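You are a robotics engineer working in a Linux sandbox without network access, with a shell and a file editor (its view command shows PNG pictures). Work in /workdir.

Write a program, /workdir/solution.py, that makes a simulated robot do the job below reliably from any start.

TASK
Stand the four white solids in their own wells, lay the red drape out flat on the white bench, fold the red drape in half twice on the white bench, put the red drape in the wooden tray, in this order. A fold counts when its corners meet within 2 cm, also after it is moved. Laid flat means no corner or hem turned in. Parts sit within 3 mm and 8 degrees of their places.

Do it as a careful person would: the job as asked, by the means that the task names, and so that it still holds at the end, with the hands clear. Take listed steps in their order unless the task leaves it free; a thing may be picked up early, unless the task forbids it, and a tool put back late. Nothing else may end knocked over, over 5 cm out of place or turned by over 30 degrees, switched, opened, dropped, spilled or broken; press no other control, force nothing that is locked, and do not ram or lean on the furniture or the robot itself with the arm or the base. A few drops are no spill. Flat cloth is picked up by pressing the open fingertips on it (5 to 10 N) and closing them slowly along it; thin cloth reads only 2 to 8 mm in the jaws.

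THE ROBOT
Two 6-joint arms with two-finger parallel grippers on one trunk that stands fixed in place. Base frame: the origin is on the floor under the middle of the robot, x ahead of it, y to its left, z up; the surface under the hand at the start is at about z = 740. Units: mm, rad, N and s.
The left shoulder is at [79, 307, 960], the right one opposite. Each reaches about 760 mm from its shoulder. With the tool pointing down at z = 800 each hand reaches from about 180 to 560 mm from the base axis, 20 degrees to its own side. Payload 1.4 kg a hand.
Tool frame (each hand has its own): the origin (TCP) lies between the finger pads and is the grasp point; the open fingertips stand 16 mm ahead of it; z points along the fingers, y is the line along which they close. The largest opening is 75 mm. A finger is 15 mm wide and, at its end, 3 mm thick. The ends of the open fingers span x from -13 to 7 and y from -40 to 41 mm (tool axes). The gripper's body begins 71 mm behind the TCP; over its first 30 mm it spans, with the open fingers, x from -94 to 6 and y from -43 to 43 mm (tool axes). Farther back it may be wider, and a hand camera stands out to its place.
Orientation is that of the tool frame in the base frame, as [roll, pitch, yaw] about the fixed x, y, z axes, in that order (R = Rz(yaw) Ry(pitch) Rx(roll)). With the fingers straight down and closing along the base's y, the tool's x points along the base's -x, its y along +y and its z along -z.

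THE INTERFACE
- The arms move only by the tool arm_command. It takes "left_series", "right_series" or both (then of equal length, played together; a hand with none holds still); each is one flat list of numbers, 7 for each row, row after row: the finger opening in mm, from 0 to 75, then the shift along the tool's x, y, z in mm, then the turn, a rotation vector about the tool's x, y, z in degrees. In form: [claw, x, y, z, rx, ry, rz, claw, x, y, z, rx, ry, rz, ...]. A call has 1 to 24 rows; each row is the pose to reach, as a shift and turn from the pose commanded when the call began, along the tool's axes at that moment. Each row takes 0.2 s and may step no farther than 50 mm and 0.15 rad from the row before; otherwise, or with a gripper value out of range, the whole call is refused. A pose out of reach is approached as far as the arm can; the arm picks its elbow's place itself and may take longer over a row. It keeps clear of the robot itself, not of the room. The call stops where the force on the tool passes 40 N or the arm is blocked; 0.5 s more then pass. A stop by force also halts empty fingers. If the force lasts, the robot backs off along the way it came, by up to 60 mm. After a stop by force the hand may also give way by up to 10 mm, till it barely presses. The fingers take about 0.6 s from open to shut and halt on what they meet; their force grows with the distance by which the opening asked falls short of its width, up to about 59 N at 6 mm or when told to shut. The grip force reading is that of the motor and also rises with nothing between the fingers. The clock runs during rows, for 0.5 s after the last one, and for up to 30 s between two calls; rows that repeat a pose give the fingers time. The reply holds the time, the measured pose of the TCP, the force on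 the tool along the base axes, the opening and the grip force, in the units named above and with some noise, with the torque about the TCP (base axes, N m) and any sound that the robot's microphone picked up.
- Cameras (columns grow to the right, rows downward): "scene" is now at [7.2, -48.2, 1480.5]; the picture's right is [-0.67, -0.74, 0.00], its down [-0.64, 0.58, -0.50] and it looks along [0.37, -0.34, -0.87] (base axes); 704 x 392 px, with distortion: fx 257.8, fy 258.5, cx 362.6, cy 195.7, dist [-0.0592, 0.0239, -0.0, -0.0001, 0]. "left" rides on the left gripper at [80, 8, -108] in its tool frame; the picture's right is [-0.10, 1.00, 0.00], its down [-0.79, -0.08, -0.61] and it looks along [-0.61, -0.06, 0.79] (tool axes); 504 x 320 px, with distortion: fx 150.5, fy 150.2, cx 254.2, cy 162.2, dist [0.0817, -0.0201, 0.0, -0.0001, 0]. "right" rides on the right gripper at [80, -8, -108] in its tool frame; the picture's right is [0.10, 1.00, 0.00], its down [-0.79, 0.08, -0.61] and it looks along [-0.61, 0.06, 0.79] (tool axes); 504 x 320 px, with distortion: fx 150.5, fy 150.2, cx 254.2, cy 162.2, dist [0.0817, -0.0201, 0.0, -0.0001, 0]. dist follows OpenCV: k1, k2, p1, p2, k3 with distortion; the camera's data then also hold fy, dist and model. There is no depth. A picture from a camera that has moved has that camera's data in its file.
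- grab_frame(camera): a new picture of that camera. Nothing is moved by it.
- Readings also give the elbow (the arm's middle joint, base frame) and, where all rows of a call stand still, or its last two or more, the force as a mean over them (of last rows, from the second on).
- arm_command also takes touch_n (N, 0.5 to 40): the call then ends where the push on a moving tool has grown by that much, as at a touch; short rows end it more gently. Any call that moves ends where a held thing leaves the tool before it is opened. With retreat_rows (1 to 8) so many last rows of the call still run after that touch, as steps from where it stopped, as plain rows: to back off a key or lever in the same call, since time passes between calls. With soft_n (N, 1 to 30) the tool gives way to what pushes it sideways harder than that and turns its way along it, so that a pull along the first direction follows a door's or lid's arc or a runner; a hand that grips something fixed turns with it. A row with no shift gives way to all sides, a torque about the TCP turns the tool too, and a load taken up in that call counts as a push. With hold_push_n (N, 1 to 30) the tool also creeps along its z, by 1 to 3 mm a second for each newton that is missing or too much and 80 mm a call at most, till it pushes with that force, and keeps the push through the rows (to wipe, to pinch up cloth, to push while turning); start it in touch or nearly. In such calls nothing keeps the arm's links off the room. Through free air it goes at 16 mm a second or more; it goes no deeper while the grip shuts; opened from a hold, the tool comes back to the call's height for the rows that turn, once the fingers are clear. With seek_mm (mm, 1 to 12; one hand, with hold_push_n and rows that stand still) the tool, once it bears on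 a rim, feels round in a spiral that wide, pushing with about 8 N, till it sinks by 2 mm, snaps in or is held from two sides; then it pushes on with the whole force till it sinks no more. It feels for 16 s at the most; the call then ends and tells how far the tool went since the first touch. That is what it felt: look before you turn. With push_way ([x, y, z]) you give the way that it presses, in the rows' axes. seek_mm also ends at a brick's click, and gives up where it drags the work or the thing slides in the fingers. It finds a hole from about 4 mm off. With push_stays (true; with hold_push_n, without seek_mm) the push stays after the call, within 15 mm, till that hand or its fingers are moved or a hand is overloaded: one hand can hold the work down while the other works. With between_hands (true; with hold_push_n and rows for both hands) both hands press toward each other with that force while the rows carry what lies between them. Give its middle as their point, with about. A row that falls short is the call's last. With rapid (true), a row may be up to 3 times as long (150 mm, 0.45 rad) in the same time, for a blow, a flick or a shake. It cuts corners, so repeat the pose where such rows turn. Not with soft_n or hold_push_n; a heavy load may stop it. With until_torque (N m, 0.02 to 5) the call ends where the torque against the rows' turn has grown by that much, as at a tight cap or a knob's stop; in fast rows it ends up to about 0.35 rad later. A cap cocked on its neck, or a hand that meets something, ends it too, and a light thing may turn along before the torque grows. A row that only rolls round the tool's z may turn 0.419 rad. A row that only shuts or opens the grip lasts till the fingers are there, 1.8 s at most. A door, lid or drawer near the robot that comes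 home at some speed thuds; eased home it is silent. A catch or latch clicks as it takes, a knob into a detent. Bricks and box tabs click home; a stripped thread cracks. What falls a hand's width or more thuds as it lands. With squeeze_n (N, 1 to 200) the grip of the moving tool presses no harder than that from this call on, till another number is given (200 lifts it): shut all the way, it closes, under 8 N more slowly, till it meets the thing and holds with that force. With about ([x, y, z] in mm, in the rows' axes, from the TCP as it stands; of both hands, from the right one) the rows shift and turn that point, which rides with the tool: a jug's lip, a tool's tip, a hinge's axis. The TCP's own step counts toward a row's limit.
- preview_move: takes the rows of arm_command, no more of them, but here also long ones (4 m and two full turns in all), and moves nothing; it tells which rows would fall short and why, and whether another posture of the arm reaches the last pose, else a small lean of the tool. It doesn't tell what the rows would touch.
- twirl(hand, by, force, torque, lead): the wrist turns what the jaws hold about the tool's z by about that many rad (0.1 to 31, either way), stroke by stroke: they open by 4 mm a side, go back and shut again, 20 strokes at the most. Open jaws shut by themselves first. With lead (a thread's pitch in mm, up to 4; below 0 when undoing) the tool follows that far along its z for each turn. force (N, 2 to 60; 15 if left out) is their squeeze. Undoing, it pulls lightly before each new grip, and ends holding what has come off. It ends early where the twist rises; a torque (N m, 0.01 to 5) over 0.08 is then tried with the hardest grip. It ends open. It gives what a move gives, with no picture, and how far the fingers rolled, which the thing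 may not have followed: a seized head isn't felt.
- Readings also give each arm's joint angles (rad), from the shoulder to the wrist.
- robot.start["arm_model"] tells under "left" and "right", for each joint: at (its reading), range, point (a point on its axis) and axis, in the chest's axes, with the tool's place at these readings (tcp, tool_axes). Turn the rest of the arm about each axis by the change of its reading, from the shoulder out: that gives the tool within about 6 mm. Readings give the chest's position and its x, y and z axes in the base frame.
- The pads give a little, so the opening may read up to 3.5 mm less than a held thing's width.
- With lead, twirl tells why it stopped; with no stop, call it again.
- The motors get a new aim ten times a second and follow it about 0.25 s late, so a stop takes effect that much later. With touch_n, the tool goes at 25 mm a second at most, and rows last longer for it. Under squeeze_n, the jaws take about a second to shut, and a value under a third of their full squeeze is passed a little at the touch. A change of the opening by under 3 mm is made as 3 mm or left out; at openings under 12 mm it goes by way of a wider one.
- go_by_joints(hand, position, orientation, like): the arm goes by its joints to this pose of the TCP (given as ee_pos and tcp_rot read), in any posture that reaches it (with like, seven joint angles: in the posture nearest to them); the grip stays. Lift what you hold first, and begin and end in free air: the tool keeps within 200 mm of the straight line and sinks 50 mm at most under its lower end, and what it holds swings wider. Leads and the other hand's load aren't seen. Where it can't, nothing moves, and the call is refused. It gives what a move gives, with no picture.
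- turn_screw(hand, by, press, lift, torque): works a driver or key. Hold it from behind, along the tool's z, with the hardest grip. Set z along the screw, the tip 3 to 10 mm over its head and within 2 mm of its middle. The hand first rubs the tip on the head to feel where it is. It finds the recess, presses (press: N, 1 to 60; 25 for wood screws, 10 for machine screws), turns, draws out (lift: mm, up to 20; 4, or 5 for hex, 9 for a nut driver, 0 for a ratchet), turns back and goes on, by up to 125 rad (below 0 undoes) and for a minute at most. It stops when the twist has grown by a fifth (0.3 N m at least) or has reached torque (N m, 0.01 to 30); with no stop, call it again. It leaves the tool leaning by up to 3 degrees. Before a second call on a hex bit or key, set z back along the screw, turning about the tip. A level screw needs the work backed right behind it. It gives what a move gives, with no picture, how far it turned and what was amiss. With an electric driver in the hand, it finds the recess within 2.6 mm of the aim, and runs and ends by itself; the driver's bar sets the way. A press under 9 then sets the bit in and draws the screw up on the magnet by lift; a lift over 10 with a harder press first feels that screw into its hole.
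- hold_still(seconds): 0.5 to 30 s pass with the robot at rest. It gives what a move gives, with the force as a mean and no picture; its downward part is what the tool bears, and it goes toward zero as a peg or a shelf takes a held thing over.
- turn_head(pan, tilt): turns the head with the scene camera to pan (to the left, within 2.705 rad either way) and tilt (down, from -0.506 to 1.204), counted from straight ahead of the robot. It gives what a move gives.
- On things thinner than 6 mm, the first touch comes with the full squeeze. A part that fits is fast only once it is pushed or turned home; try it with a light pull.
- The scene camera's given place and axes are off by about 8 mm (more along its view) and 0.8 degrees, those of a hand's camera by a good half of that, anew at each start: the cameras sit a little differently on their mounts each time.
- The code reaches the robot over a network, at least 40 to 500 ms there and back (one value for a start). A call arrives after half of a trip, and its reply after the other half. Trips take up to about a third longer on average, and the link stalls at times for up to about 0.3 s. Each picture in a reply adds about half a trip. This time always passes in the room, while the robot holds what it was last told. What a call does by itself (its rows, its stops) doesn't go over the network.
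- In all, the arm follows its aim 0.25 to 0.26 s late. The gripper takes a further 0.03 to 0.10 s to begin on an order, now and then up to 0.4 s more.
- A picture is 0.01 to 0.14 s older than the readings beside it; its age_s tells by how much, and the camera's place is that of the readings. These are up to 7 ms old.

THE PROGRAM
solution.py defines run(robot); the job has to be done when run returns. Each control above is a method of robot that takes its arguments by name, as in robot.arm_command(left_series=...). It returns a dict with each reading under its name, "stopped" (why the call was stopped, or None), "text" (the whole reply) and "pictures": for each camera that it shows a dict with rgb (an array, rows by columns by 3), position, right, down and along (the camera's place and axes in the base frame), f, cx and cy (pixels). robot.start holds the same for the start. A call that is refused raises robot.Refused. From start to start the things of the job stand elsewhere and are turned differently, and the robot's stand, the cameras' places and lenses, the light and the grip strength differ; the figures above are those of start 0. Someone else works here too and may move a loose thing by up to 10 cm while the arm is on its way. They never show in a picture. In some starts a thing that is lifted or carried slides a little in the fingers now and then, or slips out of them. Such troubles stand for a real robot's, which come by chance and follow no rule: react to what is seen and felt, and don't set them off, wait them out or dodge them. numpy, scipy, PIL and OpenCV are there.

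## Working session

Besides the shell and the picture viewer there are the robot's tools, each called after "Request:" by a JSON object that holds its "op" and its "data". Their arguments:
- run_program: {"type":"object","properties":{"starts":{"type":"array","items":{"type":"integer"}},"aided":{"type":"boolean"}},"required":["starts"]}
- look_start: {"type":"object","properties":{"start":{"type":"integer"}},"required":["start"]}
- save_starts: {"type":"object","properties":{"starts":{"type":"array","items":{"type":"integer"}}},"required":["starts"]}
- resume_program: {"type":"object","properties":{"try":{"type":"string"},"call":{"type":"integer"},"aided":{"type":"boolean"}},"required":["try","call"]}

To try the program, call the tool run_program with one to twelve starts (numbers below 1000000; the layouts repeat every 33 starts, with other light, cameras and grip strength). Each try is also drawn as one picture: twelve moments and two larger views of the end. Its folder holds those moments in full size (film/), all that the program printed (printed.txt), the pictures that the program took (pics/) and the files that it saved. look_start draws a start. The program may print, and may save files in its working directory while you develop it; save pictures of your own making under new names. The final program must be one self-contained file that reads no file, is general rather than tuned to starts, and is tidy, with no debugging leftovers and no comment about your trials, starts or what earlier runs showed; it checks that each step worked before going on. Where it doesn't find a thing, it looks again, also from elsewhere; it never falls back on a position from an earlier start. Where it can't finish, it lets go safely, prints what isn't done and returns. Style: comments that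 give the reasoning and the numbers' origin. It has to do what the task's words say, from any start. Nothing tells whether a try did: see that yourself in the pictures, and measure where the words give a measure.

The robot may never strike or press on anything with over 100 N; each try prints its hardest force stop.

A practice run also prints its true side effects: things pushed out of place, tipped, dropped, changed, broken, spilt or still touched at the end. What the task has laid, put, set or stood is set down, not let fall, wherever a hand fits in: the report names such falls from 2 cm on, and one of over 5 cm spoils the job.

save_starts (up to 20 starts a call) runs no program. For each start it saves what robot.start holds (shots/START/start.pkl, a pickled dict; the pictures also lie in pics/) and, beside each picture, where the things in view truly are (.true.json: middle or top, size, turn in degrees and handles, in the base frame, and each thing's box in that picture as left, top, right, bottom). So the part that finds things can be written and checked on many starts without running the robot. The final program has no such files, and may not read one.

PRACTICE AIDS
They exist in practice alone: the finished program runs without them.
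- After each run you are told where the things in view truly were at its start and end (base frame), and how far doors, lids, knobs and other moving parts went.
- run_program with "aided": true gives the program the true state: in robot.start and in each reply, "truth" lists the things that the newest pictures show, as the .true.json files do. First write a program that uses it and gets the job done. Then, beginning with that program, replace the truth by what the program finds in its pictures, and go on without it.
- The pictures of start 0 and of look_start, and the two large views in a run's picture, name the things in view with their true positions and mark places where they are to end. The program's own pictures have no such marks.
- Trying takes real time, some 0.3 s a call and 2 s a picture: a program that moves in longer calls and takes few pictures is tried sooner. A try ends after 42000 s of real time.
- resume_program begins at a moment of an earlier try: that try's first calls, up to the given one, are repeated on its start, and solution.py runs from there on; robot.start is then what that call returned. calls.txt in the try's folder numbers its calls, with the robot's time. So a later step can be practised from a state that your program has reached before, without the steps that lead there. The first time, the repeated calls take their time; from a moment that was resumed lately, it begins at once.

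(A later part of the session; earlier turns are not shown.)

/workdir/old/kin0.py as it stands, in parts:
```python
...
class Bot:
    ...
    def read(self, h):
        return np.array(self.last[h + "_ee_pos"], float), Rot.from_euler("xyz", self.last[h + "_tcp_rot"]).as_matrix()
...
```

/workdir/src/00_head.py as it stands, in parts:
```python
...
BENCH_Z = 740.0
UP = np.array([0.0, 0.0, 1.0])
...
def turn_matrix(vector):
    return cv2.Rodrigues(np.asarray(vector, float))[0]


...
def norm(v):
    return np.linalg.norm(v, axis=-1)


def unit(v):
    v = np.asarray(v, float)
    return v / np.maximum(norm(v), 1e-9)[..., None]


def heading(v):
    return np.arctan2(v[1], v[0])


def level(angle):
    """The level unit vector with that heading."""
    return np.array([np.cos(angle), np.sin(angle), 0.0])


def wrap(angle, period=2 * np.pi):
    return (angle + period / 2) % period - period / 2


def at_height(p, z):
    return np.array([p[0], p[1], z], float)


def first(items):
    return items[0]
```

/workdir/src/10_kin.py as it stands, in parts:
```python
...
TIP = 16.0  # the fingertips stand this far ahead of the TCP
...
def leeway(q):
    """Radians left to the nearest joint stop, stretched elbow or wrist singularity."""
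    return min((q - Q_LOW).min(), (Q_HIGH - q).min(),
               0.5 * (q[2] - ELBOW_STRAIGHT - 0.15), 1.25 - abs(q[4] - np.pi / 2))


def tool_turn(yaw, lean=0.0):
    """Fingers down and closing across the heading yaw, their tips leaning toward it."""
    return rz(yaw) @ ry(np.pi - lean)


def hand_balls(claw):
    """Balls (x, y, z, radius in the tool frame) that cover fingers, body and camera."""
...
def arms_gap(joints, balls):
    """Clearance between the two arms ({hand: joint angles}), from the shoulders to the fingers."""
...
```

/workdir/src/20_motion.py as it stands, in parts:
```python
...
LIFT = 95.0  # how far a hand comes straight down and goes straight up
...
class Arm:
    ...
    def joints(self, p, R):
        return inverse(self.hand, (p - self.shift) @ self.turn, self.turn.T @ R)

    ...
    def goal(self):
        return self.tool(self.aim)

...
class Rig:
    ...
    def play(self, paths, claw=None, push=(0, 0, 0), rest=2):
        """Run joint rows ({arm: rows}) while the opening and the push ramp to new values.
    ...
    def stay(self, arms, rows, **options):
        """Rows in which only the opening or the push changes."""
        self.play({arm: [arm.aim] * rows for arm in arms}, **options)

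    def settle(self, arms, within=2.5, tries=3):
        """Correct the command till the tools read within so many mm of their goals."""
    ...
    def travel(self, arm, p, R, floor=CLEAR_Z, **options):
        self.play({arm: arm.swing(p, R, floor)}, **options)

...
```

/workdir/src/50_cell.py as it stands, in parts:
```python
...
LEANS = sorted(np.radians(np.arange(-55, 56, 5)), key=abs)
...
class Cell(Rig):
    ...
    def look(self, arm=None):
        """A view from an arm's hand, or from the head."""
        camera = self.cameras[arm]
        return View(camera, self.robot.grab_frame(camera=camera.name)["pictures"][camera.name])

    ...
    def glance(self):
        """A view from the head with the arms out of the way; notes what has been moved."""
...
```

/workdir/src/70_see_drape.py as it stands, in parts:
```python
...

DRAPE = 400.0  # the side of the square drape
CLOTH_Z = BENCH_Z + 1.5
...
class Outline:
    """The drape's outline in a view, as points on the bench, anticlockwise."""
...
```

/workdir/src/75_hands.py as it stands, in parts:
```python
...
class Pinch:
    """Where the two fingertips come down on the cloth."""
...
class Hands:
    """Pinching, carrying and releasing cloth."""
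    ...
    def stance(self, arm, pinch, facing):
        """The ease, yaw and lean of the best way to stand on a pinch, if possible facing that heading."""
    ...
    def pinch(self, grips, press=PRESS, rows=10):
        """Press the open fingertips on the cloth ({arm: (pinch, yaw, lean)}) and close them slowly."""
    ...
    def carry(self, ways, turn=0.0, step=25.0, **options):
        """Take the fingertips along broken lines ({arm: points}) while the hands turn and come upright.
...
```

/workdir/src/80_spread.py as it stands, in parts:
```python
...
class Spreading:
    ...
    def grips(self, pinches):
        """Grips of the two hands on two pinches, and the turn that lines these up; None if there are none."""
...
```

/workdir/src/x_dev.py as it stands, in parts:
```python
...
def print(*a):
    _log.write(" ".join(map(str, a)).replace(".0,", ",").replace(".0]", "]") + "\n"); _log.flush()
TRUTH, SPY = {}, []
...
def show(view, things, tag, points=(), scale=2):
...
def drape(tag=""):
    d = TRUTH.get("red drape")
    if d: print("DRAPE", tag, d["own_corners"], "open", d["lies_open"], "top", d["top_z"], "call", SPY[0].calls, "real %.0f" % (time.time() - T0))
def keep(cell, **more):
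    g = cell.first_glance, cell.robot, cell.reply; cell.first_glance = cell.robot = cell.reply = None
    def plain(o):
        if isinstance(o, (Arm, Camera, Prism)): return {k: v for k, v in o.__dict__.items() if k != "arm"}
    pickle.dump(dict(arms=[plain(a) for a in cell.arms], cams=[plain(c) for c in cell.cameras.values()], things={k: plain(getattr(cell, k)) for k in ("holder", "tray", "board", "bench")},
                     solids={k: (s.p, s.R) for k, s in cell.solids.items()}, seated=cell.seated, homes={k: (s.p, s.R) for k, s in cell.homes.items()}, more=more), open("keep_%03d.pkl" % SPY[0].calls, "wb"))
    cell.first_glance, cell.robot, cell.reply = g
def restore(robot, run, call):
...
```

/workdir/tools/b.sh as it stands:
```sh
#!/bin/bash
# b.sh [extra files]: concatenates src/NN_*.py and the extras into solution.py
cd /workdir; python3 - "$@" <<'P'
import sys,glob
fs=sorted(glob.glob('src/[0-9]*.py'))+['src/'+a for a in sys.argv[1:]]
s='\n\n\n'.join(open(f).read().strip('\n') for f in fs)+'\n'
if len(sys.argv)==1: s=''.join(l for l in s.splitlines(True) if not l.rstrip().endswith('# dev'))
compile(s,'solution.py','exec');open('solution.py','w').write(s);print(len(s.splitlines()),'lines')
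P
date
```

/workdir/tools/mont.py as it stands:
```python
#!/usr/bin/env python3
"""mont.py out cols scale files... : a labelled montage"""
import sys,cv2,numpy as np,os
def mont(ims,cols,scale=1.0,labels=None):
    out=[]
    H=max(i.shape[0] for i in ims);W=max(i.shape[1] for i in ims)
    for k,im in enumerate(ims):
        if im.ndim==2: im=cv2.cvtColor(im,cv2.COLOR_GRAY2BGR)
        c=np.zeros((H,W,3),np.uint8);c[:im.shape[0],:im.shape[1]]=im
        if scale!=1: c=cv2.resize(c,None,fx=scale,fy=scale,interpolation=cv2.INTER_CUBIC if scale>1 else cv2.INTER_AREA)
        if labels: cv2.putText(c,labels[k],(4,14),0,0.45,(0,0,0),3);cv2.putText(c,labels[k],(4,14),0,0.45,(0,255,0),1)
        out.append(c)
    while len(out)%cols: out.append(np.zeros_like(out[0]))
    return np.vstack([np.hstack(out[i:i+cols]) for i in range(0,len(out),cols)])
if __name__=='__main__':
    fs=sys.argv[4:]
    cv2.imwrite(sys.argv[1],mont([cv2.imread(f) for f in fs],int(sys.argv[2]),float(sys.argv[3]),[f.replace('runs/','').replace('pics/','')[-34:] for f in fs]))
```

```bash
cd /workdir && cp src/x_run.py old/x_fold028.py && cat > src/x_run.py <<'E'
def own(): return np.array(TRUTH["red drape"]["own_corners"], float) * [1, 1, 0] + BENCH_Z * UP
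def variant():
    v = open("/tmp/variants").read().split("\n"); open("/tmp/variants", "w").write("\n".join(v[1:])); print("VARIANT", v[0]); return eval("dict(%s)" % v[0])
def main(robot):
    V = variant()
    c, more = restore(robot, "026_start13", 150); h = Hands(c); L, R = c.arms
    c.look(); o = own(); grips = {}; goal = {}; al = {}; inw = {}
    ia, ii = V["inset"]   # inner finger: along the held hem, inward from it
    for arm, a, b, t, tb in ((L, 0, 3, 1, 2), (R, 3, 0, 2, 1)):
        al[arm], inw[arm] = unit(o[b] - o[a]), unit(o[t] - o[a])
        d = np.cos(np.radians(V["alpha"])) * inw[arm] + np.sin(np.radians(V["alpha"])) * al[arm]
        inner = o[a] + ia * al[arm] + ii * inw[arm]
        p = Pinch(inner - 48 * d, inner); e, *st = h.stance(arm, p, heading(al[arm])); print(e, np.degrees(st)); grips[arm] = p, *st
        goal[arm] = o[t] + ia * unit(o[tb] - o[t]) - ii * inw[arm]
    h.pinch(grips)
    def see(tag, arms=c.arms):
        for a in arms: show(c.look(a), [], (a.hand if a else "scene") + tag)
        drape(tag)
    if V["kind"] == "fold":
        reach = 197 - ii
        def arc(a, b): return [a + t * (b - a) + z * reach * UP for t, z in ((0.1, 0.3), (0.42, 0.93), (0.58, 0.93), (0.9, 0.3))] + [b + V["z"] * UP]
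        h.carry({a: arc(grips[a][0].inner, goal[a]) for a in c.arms}, step=18)
        c.settle(c.arms); see("over")
        h.carry({a: [goal[a] + V["z"] * UP - 10 * al[a]] for a in c.arms}, step=4, claw=48.0); see("open")
        h.carry({a: [goal[a] + 80 * UP - 10 * al[a]] for a in c.arms}, step=10); see("up")
    else:
        span = 393 - 2 * ia; hang = 395 - ii; yc = 115; x0 = 500
        def ways(*st): return {a: [np.array([x, yc + s * span / 2, BENCH_Z + z]) for x, z in st] for a, s in zip(c.arms, (1, -1))}
        h.carry(ways((420, 200), (400, hang + 30), (x0 + 20, hang + 20)), step=20, rest=6); see("hang", [None])
        h.carry(ways((x0 - 30, hang - 15), (x0 - 200, hang - 195)), step=16); see("mid", [None, L, R])
        h.carry(ways((x0 - 180, hang - 210), (x0 - ii - 20, 40), (x0 - ii, 8)), step=16); see("over")
        h.carry(ways((x0 - ii + 15, 6)), step=4, claw=48.0)
        h.carry(ways((x0 - ii + 15, 80)), step=10); see("up")
    show(c.glance(), [], "fold1"); c.heap = None; drape("fold1"); keep(c)
E
cat > /tmp/variants <<'E'
kind="fold", alpha=90, inset=(28, 8), z=20
kind="u", alpha=45, inset=(27, 27)
E
tools/b.sh x_dev.py x_run.py
```

```text
2017 lines
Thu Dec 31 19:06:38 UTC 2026
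```

Request:
{"op": "resume_program", "data": {"try": "026_start13", "call": 150, "aided": true}}

```text
start 13: the program ran to its end; ended at 409 s after 26 calls; force stops 0; side effects: drape tray was pushed out of place; picture: runs/029_start13/film.png
truly, at the start (base frame, mm): wooden holder middle [520.0, 469.0, 752.0], turned -16.0 degrees; white cube middle [220.0, 420.0, 770.0], turned -90.0 degrees; white cylinder middle [300.0, 421.0, 783.0], turned -90.0 degrees; white six-sided prism middle [321.0, 556.0, 776.0], turned -94.0 degrees; white ball middle [219.0, 504.0, 774.0], turned -90.0 degrees; red drape middle [450.0, 168.0, 758.0], its own corners [[489.0, 214.0, 741.0], [359.0, 281.0, 741.0], [456.0, 122.0, 743.0], [552.0, 99.0, 741.0]], 24% lying open; drape tray top [337.0, -213.0, 745.0], turned -81.0 degrees; parts board middle [259.0, 462.0, 747.0], turned -90.0 degrees; wooden tray middle [337.0, -213.0, 754.0], turned -81.0 degrees
truly, at the end (base frame, mm): wooden holder middle [520.0, 469.0, 752.0], turned -16.0 degrees; white cube middle [220.0, 420.0, 770.0], turned -90.0 degrees; white cylinder middle [300.0, 421.0, 783.0], turned -90.0 degrees; white six-sided prism middle [321.0, 556.0, 776.0], turned -94.0 degrees; white ball middle [219.0, 504.0, 774.0], turned -90.0 degrees; red drape middle [282.0, 125.0, 742.0], its own corners [[219.0, 306.0, 750.0], [212.0, 325.0, 742.0], [206.0, -66.0, 741.0], [226.0, -55.0, 760.0]], 46% lying open; white bench top [496.0, 140.0, 740.0], turned 90.0 degrees; drape tray top [339.0, -268.0, 745.0], turned -81.0 degrees; parts board middle [259.0, 462.0, 747.0], turned -90.0 degrees
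```

Request:
{"op": "resume_program", "data": {"try": "026_start13", "call": 150, "aided": true}}

```text
start 13: the program ran to its end; ended at 420 s after 29 calls; force stops 0; side effects: drape tray was pushed out of place; picture: runs/030_start13/film.png
truly, at the start (base frame, mm): wooden holder middle [520.0, 469.0, 752.0], turned -16.0 degrees; white cube middle [220.0, 420.0, 770.0], turned -90.0 degrees; white cylinder middle [300.0, 421.0, 783.0], turned -90.0 degrees; white six-sided prism middle [321.0, 556.0, 776.0], turned -94.0 degrees; white ball middle [219.0, 504.0, 774.0], turned -90.0 degrees; red drape middle [450.0, 168.0, 758.0], its own corners [[489.0, 214.0, 741.0], [359.0, 281.0, 741.0], [456.0, 122.0, 743.0], [552.0, 99.0, 741.0]], 24% lying open; drape tray top [337.0, -213.0, 745.0], turned -81.0 degrees; parts board middle [259.0, 462.0, 747.0], turned -90.0 degrees; wooden tray middle [337.0, -213.0, 754.0], turned -81.0 degrees
truly, at the end (base frame, mm): wooden holder middle [520.0, 469.0, 752.0], turned -16.0 degrees; white cube middle [220.0, 420.0, 770.0], turned -90.0 degrees; white cylinder middle [300.0, 421.0, 783.0], turned -90.0 degrees; white six-sided prism middle [321.0, 556.0, 776.0], turned -94.0 degrees; white ball middle [219.0, 504.0, 774.0], turned -90.0 degrees; red drape middle [405.0, 111.0, 742.0], its own corners [[505.0, 308.0, 747.0], [518.0, 289.0, 741.0], [472.0, -103.0, 741.0], [489.0, -69.0, 741.0]], 51% lying open; white bench top [496.0, 140.0, 740.0], turned 90.0 degrees; drape tray top [339.0, -268.0, 745.0], turned -81.0 degrees; parts board middle [259.0, 462.0, 747.0], turned -90.0 degrees
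```

```bash
cd /workdir && for d in $(ls -d runs/* | tail -2); do echo $d; cat $d/log.txt; done; cat tools/dm.py
```

```text
runs/029_start13
VARIANT kind="fold", alpha=90, inset=(28, 8), z=20
0.9813598658753175 [-0.7 20. ]
0.5983214959817351 [-0.7 25. ]
   pressed left [-1.2  1.2 -0.3] [ 3.3 -0.4  7.8]
   pressed right [ 0.3  1.2 -3.7] [-1.6 -0.8  6.4]
   widths [1.7, 1.4] call 161
DRAPE over [[236, 286, 762], [212, 325, 742], [211, -69, 741], [235, -38, 761]] open 0.45 top 781.0 call 168 real 72
DRAPE open [[219, 306, 751], [212, 325, 742], [206, -66, 741], [226, -55, 759]] open 0.46 top 761.0 call 171 real 78
DRAPE up [[219, 306, 750], [212, 325, 742], [206, -66, 741], [226, -55, 760]] open 0.46 top 760.0 call 174 real 83
   refind holder 0.88 vs truth [-2.2  5.   2.5] tilt 0/0
   refind tray 0.90 vs truth [ 0.1 -0.1  2.3] tilt 0/0
DRAPE fold1 [[219, 306, 750], [212, 325, 742], [206, -66, 741], [226, -55, 760]] open 0.46 top 760.0 call 176 real 86
real 86
runs/030_start13
VARIANT kind="u", alpha=45, inset=(27, 27)
0.8100058486414067 [-45.7  20. ]
0.6353027942474809 [44.5 25. ]
   pressed left [1.7 1.6 0.1] [-6.2  0.   7. ]
   pressed right [-2.4 -0.3 -4. ] [3.4 0.5 8.6]
   widths [1.7, 1.7] call 162
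DRAPE hang [[500, 292, 1138], [513, 297, 747], [512, -94, 766], [529, -54, 1120]] open 0.12 top 1144.0 call 165 real 69
DRAPE mid [[295, 295, 942], [505, 287, 741], [474, -103, 741], [305, -57, 901]] open 0.56 top 942.0 call 169 real 82
DRAPE over [[471, 294, 773], [518, 290, 741], [471, -103, 741], [478, -61, 741]] open 0.5 top 773.0 call 172 real 96
DRAPE up [[505, 308, 747], [518, 289, 741], [472, -103, 741], [489, -69, 741]] open 0.51 top 760.0 call 176 real 103
   refind holder 0.88 vs truth [-2.3  5.   2.5] tilt 0/0
   refind tray 0.90 vs truth [ 0.1 -0.1  2.3] tilt 0/0
DRAPE fold1 [[505, 308, 747], [518, 289, 741], [472, -103, 741], [489, -69, 741]] open 0.51 top 760.0 call 179 real 107
real 107
#!/usr/bin/env python3
"""dm.py cols scale files: montage of dbg jpgs, hand views cut round the fingers, scene views round the red"""
import sys,cv2,numpy as np
from mont import mont
ims=[]
for f in sys.argv[3:]:
    im=cv2.imread(f)
    if im.shape[1]<1100: ims.append(im[60:460,254:754]); continue
    i=im.astype(int); m=cv2.morphologyEx(np.uint8(i[...,2]-2*i[...,1]+i[...,0]>45),cv2.MORPH_OPEN,np.ones((7,7)))
    ys,xs=np.nonzero(m); cx,cy=((xs.min()+xs.max())//2,(ys.min()+ys.max())//2) if len(xs) else (700,400)
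    cx=np.clip(cx,250,im.shape[1]-250); cy=np.clip(cy,200,im.shape[0]-200); ims.append(im[cy-200:cy+200,cx-250:cx+250])
cv2.imwrite('/workdir/v/a.png',mont(ims,int(sys.argv[1]),float(sys.argv[2]),[f.split('start')[-1].replace('dbg_','')[:-4] for f in sys.argv[3:]]))
```

```bash
cd /workdir && python3 tools/dm.py 4 0.95 runs/029*/dbg*.jpg runs/030*/dbg*.jpg
```

```text
(no output)
```

View /workdir/v/a.png

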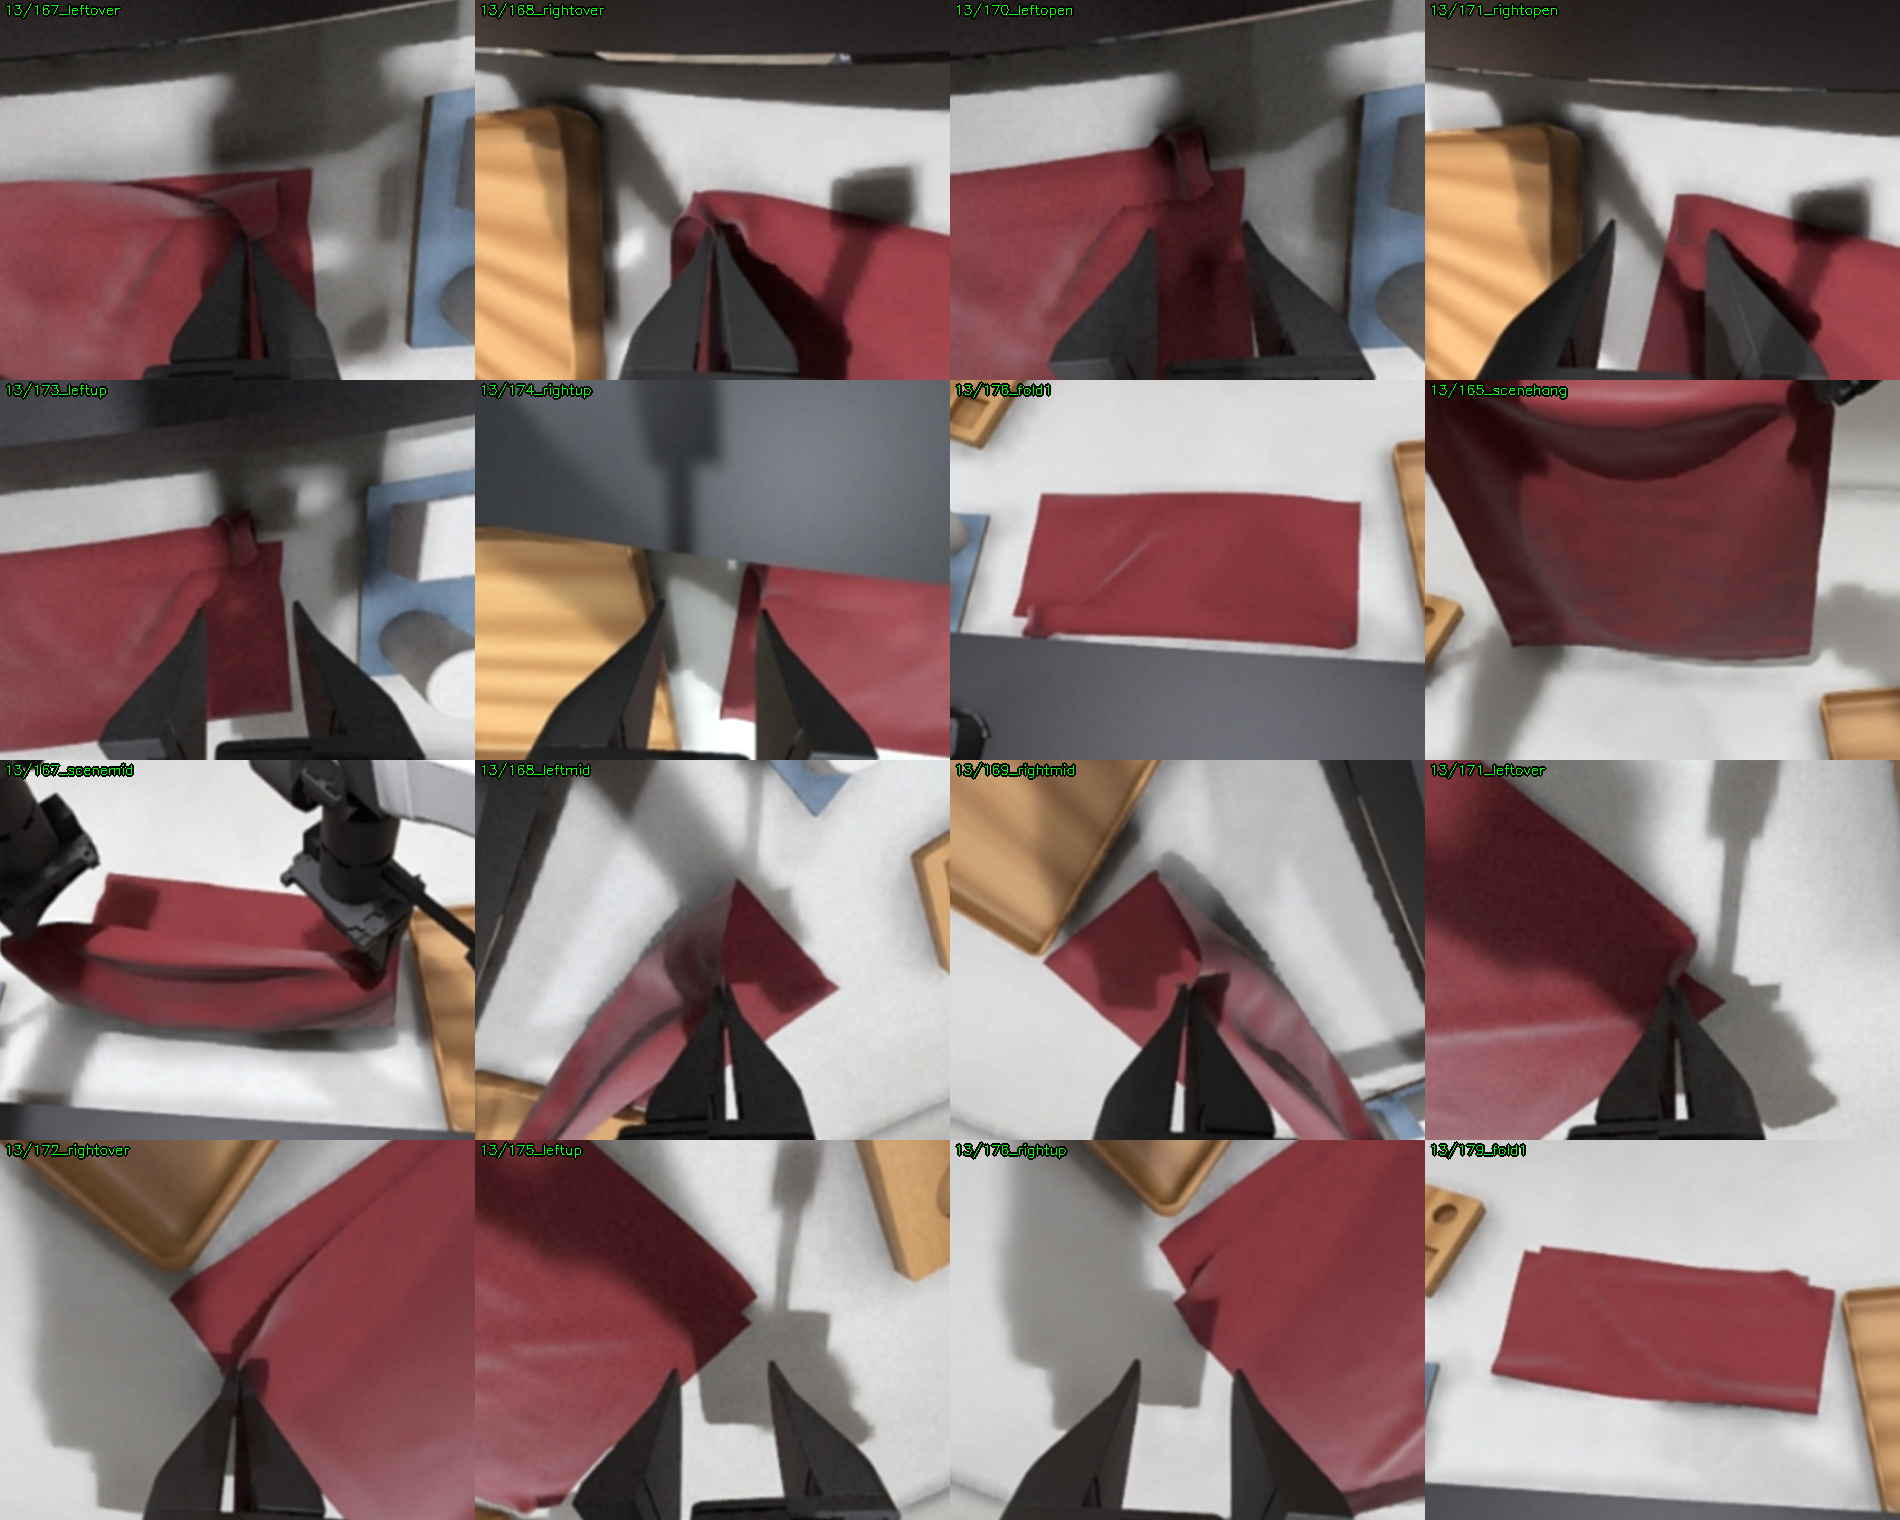

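```bash
cd /workdir
cat > src/75_hands.py <<'E'
# -------------------------------------------------------- handling the drape

FINGERTIP = np.array([0.0, 0.0, TIP])
TIP_HALF = 7.0  # half the length of a fingertip's end
TILTS = sorted(np.radians(np.arange(-48, 81, 4)), key=abs)
MOST_ROLL = np.radians(92)  # from the way to the fingertips; the tool's offset adds to it
PRESS = 4.0  # N beyond the joints' friction, which adds about as much again
ARMS_APART = 40.0
PINCHING_HAND = hand_balls(60.0)


class Pinch:
    """Where the two fingertips come down. The inner one stays; the outer one shoves a pleat against it."""

    def __init__(self, outer, inner, merit=0.0):
        self.outer, self.inner = at_height(outer, BENCH_Z), at_height(inner, BENCH_Z)
        self.p, self.opening = (self.outer + self.inner) / 2, norm(inner - outer)
        self.yaw, self.merit = heading(inner - outer) + np.pi / 2, merit


class Grip:
    """A way for an arm to stand on a pinch."""

    def __init__(self, arm, pinch, yaw, lean):
        self.arm, self.pinch, self.yaw, self.lean = arm, pinch, yaw, lean
        self.R = tool_turn(yaw, lean)
        self.merit = pinch.merit - 0.1 * abs(lean)

    def pose(self, height=0.0, shut=False):
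        """The tool's pose with the lowest corners of its fingertips so high over the bench."""
        lowest = FINGERTIP - [TIP_HALF * np.clip(8 * self.R[2, 0], -1, 1), 0, 0]
        middle = (self.pinch.inner if shut else self.pinch.p) - self.R @ FINGERTIP
        return at_height(middle, BENCH_Z + height - self.R[2] @ lowest), self.R


def resampled(points, count):
    """So many points at even steps along a broken line, its first point left out."""
    points = np.array(points, float)
    way = np.cumsum(np.append(0, norm(np.diff(points, axis=0)) + 1e-6))
    return np.array([np.interp(np.linspace(0, way[-1], count + 1)[1:], way, k) for k in points.T]).T


def tilted(arm, tip, R, tilt):
    """The pose with the fingertips at tip, turned from R so that they lean away from the shoulder."""
    R = turn_matrix(tilt * np.cross(level(heading(tip - arm.shoulder)), UP)) @ R
    return tip - R @ FINGERTIP, R


def least_tilt(arm, tip, R, guide=0.0):
    """The tilt nearest to guide that brings tip within easy reach, or else the one that comes nearest."""
    leeways = []
    for tilt in TILTS:
        leeways.append(arm.leeway(*tilted(arm, tip, R, guide + tilt)))
        if leeways[-1] > 0.06:
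            break
    return guide + TILTS[np.argmax(leeways)]


def fingertips(pose):
    return pose[0] + pose[1] @ FINGERTIP


class Hands:
    """Pinching, carrying and releasing cloth."""

    def __init__(self, cell):
        self.cell = cell
        self.held = {}     # the grip of each arm that holds cloth
        self.bearing = {}  # and the present yaw, lean and tilt of its hand

    def grips(self, arm, pinches):
        """The grips of an arm on any of the pinches that are within its reach, the best first."""
        grips, obstacles = [], self.cell.obstacles()
        for pinch, flip in itertools.product(pinches, (0, np.pi)):
            balls, azimuth = hand_balls(pinch.opening), heading(pinch.p - arm.shoulder)
            balls = balls[balls[:, 2] < 0]  # the fingertips are meant to touch
            for lean in LEANS:
                grip = Grip(arm, pinch, azimuth + wrap(pinch.yaw + flip - azimuth), lean)
                ease = self.cell.ease(arm, *grip.pose(), balls, obstacles)
                grip.merit += min(ease, 0.45) - 0.03 * abs(grip.yaw - azimuth)
                grips += [grip] * bool(ease > 0.05)
        return sorted(grips, key=lambda grip: -grip.merit)

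    def pair(self, for_left, for_right):
        """The best grips of both hands, on their choices of pinches, that keep the arms apart, or None."""
        lefts = self.grips(self.cell.left, for_left)
        pairs = itertools.product(lefts, lefts and self.grips(self.cell.right, for_right))
        for pair in sorted(pairs, key=lambda pair: -pair[0].merit - pair[1].merit)[:3000]:
            if arms_gap({grip.arm.hand: grip.arm.joints(*grip.pose()) for grip in pair}, PINCHING_HAND) > ARMS_APART:
                return pair
        return None

    def approach(self, grips, height=25.0):
        cell = self.cell
        for grip in grips:
            if norm(grip.arm.goal[0] - grip.pose()[0]) > 70:
                cell.travel(grip.arm, *grip.pose(LIFT), claw=grip.pinch.opening, rest=0)
        cell.play({grip.arm: grip.arm.line(*grip.pose(height), 20) for grip in grips},
                  claw={grip.arm: grip.pinch.opening for grip in grips})
        cell.settle([grip.arm for grip in grips], tries=2)

    def pinch(self, grips, rows=10):
        """Press the open fingertips down, close them slowly and lift them a little."""
        cell, arms = self.cell, [grip.arm for grip in grips]
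        self.approach(grips)
        cell.play({grip.arm: grip.arm.line(*grip.pose(), 6) for grip in grips}, rest=0)
        cell.stay(arms, 3, push=-PRESS * UP)
        for arm in arms: print("   pressed", arm.hand, arm.pose[0] - arm.goal[0], arm.force)  # dev
        for grip in grips:
            self.held[grip.arm], self.bearing[grip.arm] = grip, (grip.yaw, grip.lean, 0.0)
        cell.play({grip.arm: grip.arm.line(*grip.pose(shut=True), rows=rows) for grip in grips},
                  push=-PRESS * UP, claw=0.0)
        for arm in arms: print("   shut", arm.hand, arm.pose[0] - arm.goal[0], arm.force)  # dev
        cell.play({grip.arm: grip.arm.line(*grip.pose(15, shut=True), 7) for grip in grips})
        print("   widths", [arm.width for arm in arms], "call", SPY[0].calls)  # dev

    def carry(self, ways, turn=0.0, upright=False, step=25.0, **options):
        """Take the fingertips along broken lines ({arm: points}) while the hands turn about the vertical.

        Cloth doesn't mind a twist, so the hands also turn and tilt as far as the arms need it.
        """
        lines = {arm: [fingertips(arm.goal), *points] for arm, points in ways.items()}
        count = int(max(norm(np.diff(line, axis=0)).sum() for line in lines.values()) / step) + 1
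        paths = {}
        for arm, line in lines.items():
            tips, (yaw, lean, tilt) = resampled(line, count), self.bearing[arm]
            azimuths = heading((tips - arm.shoulder).T)
            yaws, leans = np.linspace([yaw, lean], [yaw + turn, 0.0 if upright else lean], count + 1)[1:].T
            turns = list(map(tool_turn, np.clip(yaws, azimuths - MOST_ROLL, azimuths + MOST_ROLL), leans))
            tilts = np.linspace(tilt, least_tilt(arm, tips[-1], turns[-1]), count + 1)[1:]
            paths[arm] = [arm.joints(*tilted(arm, tip, R, least_tilt(arm, tip, R, guide)))
                          for tip, R, guide in zip(tips, turns, tilts)]
            self.bearing[arm] = yaws[-1], leans[-1], tilts[-1]
        if len(paths) == 2: print("   gap %.0f" % min(arms_gap(dict(zip([a.hand for a in paths], qs)), PINCHING_HAND) for qs in zip(*paths.values())), np.degrees(list(self.bearing.values())).round().tolist())  # dev
        self.cell.play(paths, **options)

    def release(self):
        """Open while the inner fingers stay where they are, so that the pleats spring out flat; then rise."""
        paths = {}
        for arm, grip in self.held.items():
            p, R = arm.goal
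            out = R @ grip.R.T @ (grip.pinch.p - grip.pinch.inner)
            paths[arm] = arm.line(p + out + 2 * max(0.0, -out[2]) * UP, rows=5)
        self.cell.play(paths, claw={arm: grip.pinch.opening for arm, grip in self.held.items()})
        self.carry({arm: [fingertips(arm.goal) + LIFT * UP] for arm in self.held}, step=12)
        self.held = {}

    def stretch(self, most):
        """Draw the hands apart till the cloth between them is taut; gives their distance."""
        left, right = arms = self.cell.arms
        while True:
            ends = [fingertips(arm.goal) for arm in arms]
            asked, span = norm(ends[0] - ends[1]), norm(fingertips(left.pose) - fingertips(right.pose))
            if asked - span > 14 or asked > most:
                print("   stretch %.0f %.0f" % (asked, span))  # dev
                return span
            out = 12 * unit(ends[0] - ends[1])
            self.carry({left: [ends[0] + out], right: [ends[1] - out]})
E
cat > src/x_run.py <<'E'
def own(): return np.array(TRUTH["red drape"]["own_corners"], float) * [1, 1, 0] + BENCH_Z * UP
def variant():
    v = open("/tmp/variants").read().split("\n"); open("/tmp/variants", "w").write("\n".join(v[1:])); print("VARIANT", v[0]); return eval("dict(%s)" % v[0])
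def cpinches(corner, along, inward, alphas, deep=16, w=52):
    out = []
    for alpha in np.radians(alphas):
        d = np.cos(alpha) * inward + np.sin(alpha) * along
        inner = corner + 13 * (along + inward) + deep * d / max(np.cos(alpha), np.sin(alpha))
        out.append(Pinch(inner - w * d, inner, -0.1 * alpha))
    return out
def ulay(c, h, ends, inward, target, lower, tag, alphas, z=14, deep=16, w=52):
    L, R = c.arms; al = unit(ends[1] - ends[0]); als = {L: al, R: -al}; ends = dict(zip(c.arms, ends))
    def see(t, arms=c.arms):
        for a in arms: show(c.look(a), [], tag + (a.hand[0] if a else "s") + t)
        drape(tag + t); print("     tips", *[fingertips(a.pose) for a in c.arms], [a.width for a in c.arms])
    grips = h.pair(*[cpinches(ends[a], als[a], inward, alphas, deep, w) for a in c.arms])
    print([(np.degrees([g.yaw, g.lean]).round(), round(g.merit, 2)) for g in grips])
    h.pinch(grips); see("got")
    ins = {g.arm: ((g.pinch.inner - ends[g.arm]) @ als[g.arm], (g.pinch.inner - ends[g.arm]) @ inward) for g in grips}; print(list(ins.values()))
    shift = target - (ends[L] + ends[R]) / 2
    def ways(*st): return {a: [ends[a] + shift + ins[a][0] * als[a] + x * inward + (hz - ins[a][1]) * UP for x, hz in st] for a in c.arms}
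    h.carry(ways((100, 230), (80, 425), (-15, 415)), step=20, rest=6); see("hang", [None])
    h.carry(ways((30, 380), (200, 200)), step=16); see("mid", [None, L, R])
    lo = dict(zip(c.arms, lower())); al = unit(lo[R] - lo[L]); als = {L: al, R: -al}; n = np.cross(al, UP); new = n * np.sign(n @ inward)
    turn = wrap(heading(new) - heading(inward)); inward = new
    def ways(*st): return {a: [lo[a] + ins[a][0] * als[a] + (197 - r * (197 - ins[a][1])) * inward + max(z, hz * (197 - ins[a][1])) * UP for r, hz in st] for a in c.arms}
    h.carry(ways((0.1, 0.97), (0.85, 0.3)), turn, step=16); see("near")
    lo = dict(zip(c.arms, lower()))
    h.carry(ways((1, 0)), step=8); c.settle(c.arms); see("over", [None, L, R])
    h.release(); see("up")
    show(c.glance(), [], tag); c.heap = None; drape(tag); keep(c)
def main(robot):
    V = variant()
    c, more = restore(robot, "026_start13", 150); h = Hands(c); L, R = c.arms
    c.look(); o = own()
    ulay(c, h, o[[0, 3]], unit(o[1] + o[2] - o[0] - o[3]), np.array([510, 125, BENCH_Z]), lambda: own()[[1, 2]], "A", V["a1"])
    o = own(); inward = unit(o[0] + o[1] - o[2] - o[3]); far = (o[2] + o[3]) / 2; back = np.cross(UP, inward)
    def lower():
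        tips = Outline(c.look()).tips(); o = own(); far = (o[0] + o[1]) / 2
        near = min(tips, key=lambda t: norm(t.p - far - 195 * back)).p; print("     near", near, norm(near - far))
        if norm(near - far - 195 * back) < 40: lower.d = unit(near - far)
        return far + 195 * lower.d, far
    lower.d = back
    ulay(c, h, [far + 195 * back, far], inward, far + 97 * back + 40 * inward, lower, "B", V["a2"])
E
cat > /tmp/variants <<'E'
a1=(0,15,30,45), a2=(0,15,30,45)
E
sed -i 's/^DRAPE = 400.0/DRAPE = 395.0/' src/70_see_drape.py
tools/b.sh x_dev.py x_run.py
```

```text
2065 lines
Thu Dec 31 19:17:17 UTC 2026
```

Request:
{"op": "resume_program", "data": {"try": "026_start13", "call": 150, "aided": true}}

```text
start 13: the program ran to its end; ended at 448 s after 54 calls; force stops 0; side effects: drape tray was pushed out of place; drape is still touched; picture: runs/031_start13/film.png
truly, at the start (base frame, mm): wooden holder middle [520.0, 469.0, 752.0], turned -16.0 degrees; white cube middle [220.0, 420.0, 770.0], turned -90.0 degrees; white cylinder middle [300.0, 421.0, 783.0], turned -90.0 degrees; white six-sided prism middle [321.0, 556.0, 776.0], turned -94.0 degrees; white ball middle [219.0, 504.0, 774.0], turned -90.0 degrees; red drape middle [450.0, 168.0, 758.0], its own corners [[489.0, 214.0, 741.0], [359.0, 281.0, 741.0], [456.0, 122.0, 743.0], [552.0, 99.0, 741.0]], 24% lying open; drape tray top [337.0, -213.0, 745.0], turned -81.0 degrees; parts board middle [259.0, 462.0, 747.0], turned -90.0 degrees; wooden tray middle [337.0, -213.0, 754.0], turned -81.0 degrees
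truly, at the end (base frame, mm): wooden holder middle [520.0, 469.0, 752.0], turned -16.0 degrees; white cube middle [220.0, 420.0, 770.0], turned -90.0 degrees; white cylinder middle [300.0, 421.0, 783.0], turned -90.0 degrees; white six-sided prism middle [321.0, 556.0, 776.0], turned -94.0 degrees; white ball middle [219.0, 504.0, 774.0], turned -90.0 degrees; red drape middle [407.0, 130.0, 759.0], its own corners [[476.0, 312.0, 748.0], [489.0, 318.0, 741.0], [507.0, -62.0, 741.0], [465.0, 40.0, 874.0]], 47% lying open; white bench top [496.0, 140.0, 740.0], turned 90.0 degrees; drape tray top [339.0, -268.0, 745.0], turned -81.0 degrees; wooden tray middle [339.0, -268.0, 754.0], turned -81.0 degrees
```

```bash
cd /workdir && d=$(ls -d runs/* | tail -1); echo $d; cat $d/log.txt; python3 tools/dm.py 6 0.65 $d/dbg*.jpg
```

```text
runs/031_start13
VARIANT a1=(0,15,30,45), a2=(0,15,30,45)
[(array([-61.,  25.]), np.float64(0.32)), (array([74., 35.]), np.float64(0.34))]
   pressed left [-2.3  2.8 -0.4] [-2.2  0.5  7.6]
   pressed right [-0.2  2.  -4.3] [4.6 0.3 6.6]
   shut left [4.9 4.2 0.6] [8.7 2.4 1.9]
   shut right [ 6.3 -3.1 -2.3] [10.1  1.   1.3]
   widths [1.7, 2] call 162
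DRAPE Agot [[587, 288, 755], [230, 316, 742], [222, -76, 741], [578, -63, 767]] open 0.97 top 767.0 call 164 real 29
     tips [577.3 291.1 756.3] [578.4 -65.8 758.6] [1.7, 2]
[(np.float64(22.344455939781447), np.float64(29.08193532167583)), (np.float64(17.180335446150547), np.float64(28.93630468396591))]
   gap 279 [[-61, 25, 24], [74, 35, 20]]
DRAPE Ahang [[539, 299, 1126], [499, 324, 765], [530, -67, 759], [514, -50, 1134]] open 0.12 top 1139.0 call 167 real 48
     tips [ 528.6  299.5 1121. ] [ 518.3  -51.8 1125. ] [1.7, 2]
   gap 281 [[-61, 25, 0], [74, 35, 0]]
DRAPE Amid [[326, 300, 916], [484, 328, 741], [502, -62, 741], [311, -47, 923]] open 0.52 top 923.0 call 171 real 62
     tips [313.8 300.6 912. ] [311.1 -49.  915.2] [1.7, 2]
   gap 278 [[-57, 25, 0], [78, 35, 0]]
DRAPE Anear [[442, 304, 793], [484, 328, 741], [502, -62, 741], [453, -39, 800]] open 0.5 top 800.0 call 174 real 72
     tips [430.7 305.6 789.9] [453.5 -43.2 790.2] [1.7, 2]
   gap 277 [[-57, 25, 0], [78, 35, 0]]
DRAPE Aover [[467, 303, 756], [489, 328, 741], [502, -63, 741], [468, -45, 762]] open 0.49 top 762.0 call 181 real 91
     tips [456.3 304.8 752.7] [469.5 -48.6 752.1] [1.7, 2]
   gap 297 [[-57, 25, 0], [78, 35, 0]]
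DRAPE Aup [[477, 321, 747], [489, 327, 741], [502, -63, 741], [489, -53, 750]] open 0.5 top 755.0 call 185 real 100
     tips [478.1 319.1 849.4] [497.6 -53.9 853.6] [51.7, 51.7]
   refind holder 0.88 vs truth [-2.3  5.   2.5] tilt 0/0
   refind tray 0.90 vs truth [ 0.1 -0.1  2.4] tilt 0/0
DRAPE A [[477, 321, 747], [489, 327, 741], [502, -63, 741], [489, -53, 750]] open 0.5 top 755.0 call 188 real 104
[(array([-43.,  20.]), np.float64(-0.05)), (array([47., 10.]), np.float64(0.35))]
   pressed left [-2.9  2.6 -1.6] [-0.7  0.1  9.3]
   pressed right [-1.4 -0.3 -3.2] [2.  0.8 8.7]
   shut left [-2.4 -1.9 -1.2] [ 2.5 -5.9  0.8]
   shut right [ 4.  -8.  -1.8] [7.5 3.7 2.2]
   widths [0, 2.4] call 199
DRAPE Bgot [[476, 312, 747], [489, 318, 741], [485, -31, 755], [472, -33, 757]] open 0.49 top 786.0 call 201 real 137
     tips [327.1 -34.3 756.6] [469.9 -33.8 755.7] [0, 2.4]
[(np.float64(29.000000000000046), np.float64(29.0)), (np.float64(29.000000000000014), np.float64(29.000000000000004))]
   gap 10 [[-43, 20, 16], [47, 10, 32]]
  ! left hand out of reach, approached as far as the arm can: row 7 (row 7: the arm would meet the other arm; short by 6.0 mm and 0.0 rad) [0, 2.4]
The commanded pose is taken from the reading: it found no way there; nothing moved
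Traceback (most recent call last):
  File "solution.py", line 1998, in run
    try: main(Spy(robot))
         ~~~~^^^^^^^^^^^^
  File "solution.py", line 2065, in main
    ulay(c, h, [far + 195 * back, far], inward, far + 97 * back + 40 * inward, lower, "B", V["a2"])
    ~~~~^^^^^^^^^^^^^^^^^^^^^^^^^^^^^^^^^^^^^^^^^^^^^^^^^^^^^^^^^^^^^^^^^^^^^^^^^^^^^^^^^^^^^^^^^^^
  File "solution.py", line 2043, in ulay
    h.carry(ways((100, 230), (80, 425), (-15, 415)), step=20, rest=6); see("hang", [None])
    ~~~~~~~^^^^^^^^^^^^^^^^^^^^^^^^^^^^^^^^^^^^^^^^^^^^^^^^^^^^^^^^^^
  File "solution.py", line 1827, in carry
    self.cell.play(paths, **options)
    ~~~~~~~~~~~~~~^^^^^^^^^^^^^^^^^^
  File "solution.py", line 364, in play
    self.follow(tracks)
    ~~~~~~~~~~~^^^^^^^^
  File "solution.py", line 396, in follow
    raise Stopped(trouble)
<run_path>.Stopped: left hand out of reach, approached as far as the arm can: row 7 (row 7: the arm would meet the other arm; short by 6.0 mm and 0.0 rad)

real 144
```

View /workdir/v/a.png

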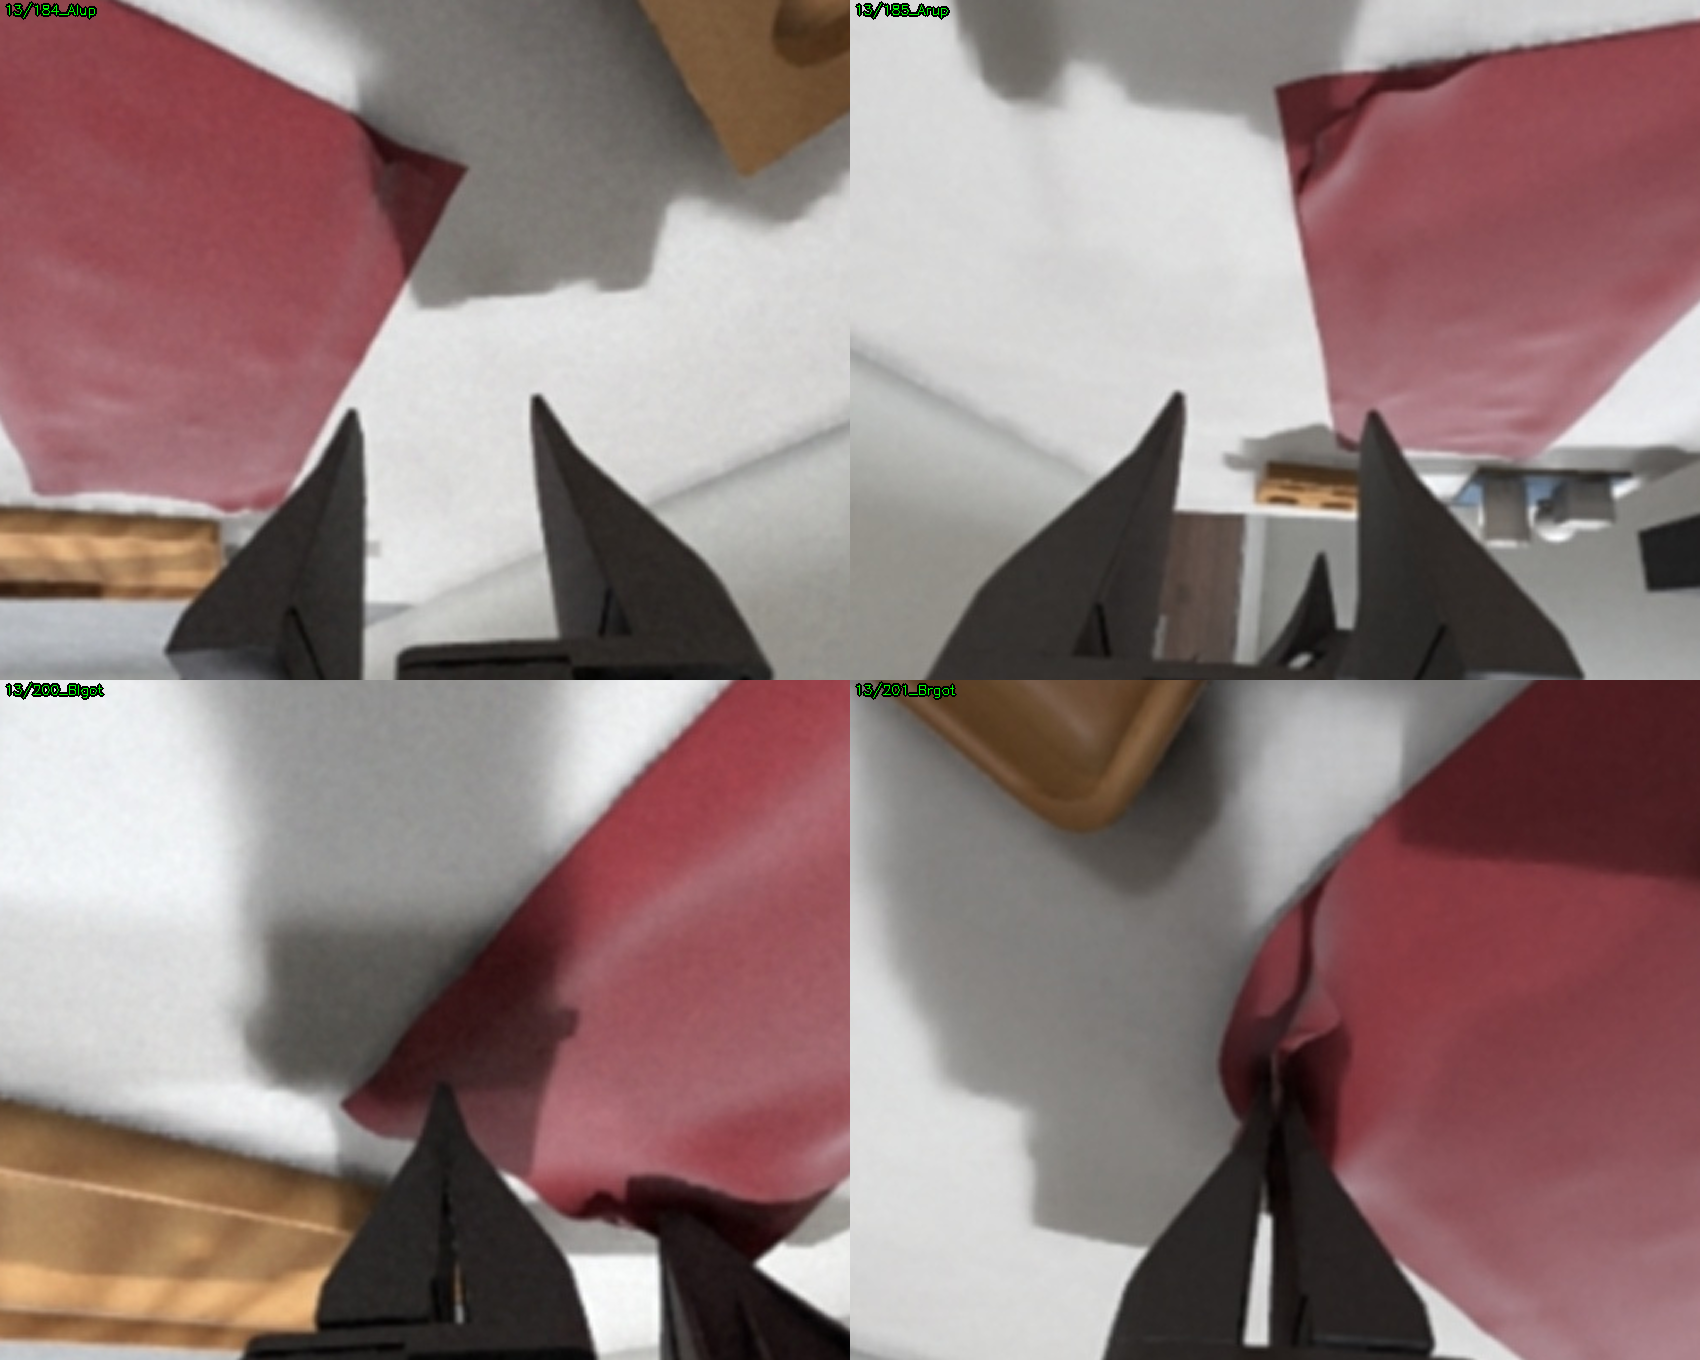

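```bash
cd /workdir; d=runs/031_start13; python3 tools/dm.py 2 1.7 $d/dbg_184*.jpg $d/dbg_185*.jpg $d/dbg_200*.jpg $d/dbg_201*.jpg; ls $d/film
```

```text
00_357s.png
01_357s.png
02_357s.png
03_357s.png
04_377s.png
05_392s.png
06_397s.png
07_406s.png
08_419s.png
09_419s.png
10_443s.png
11_448s.png
```

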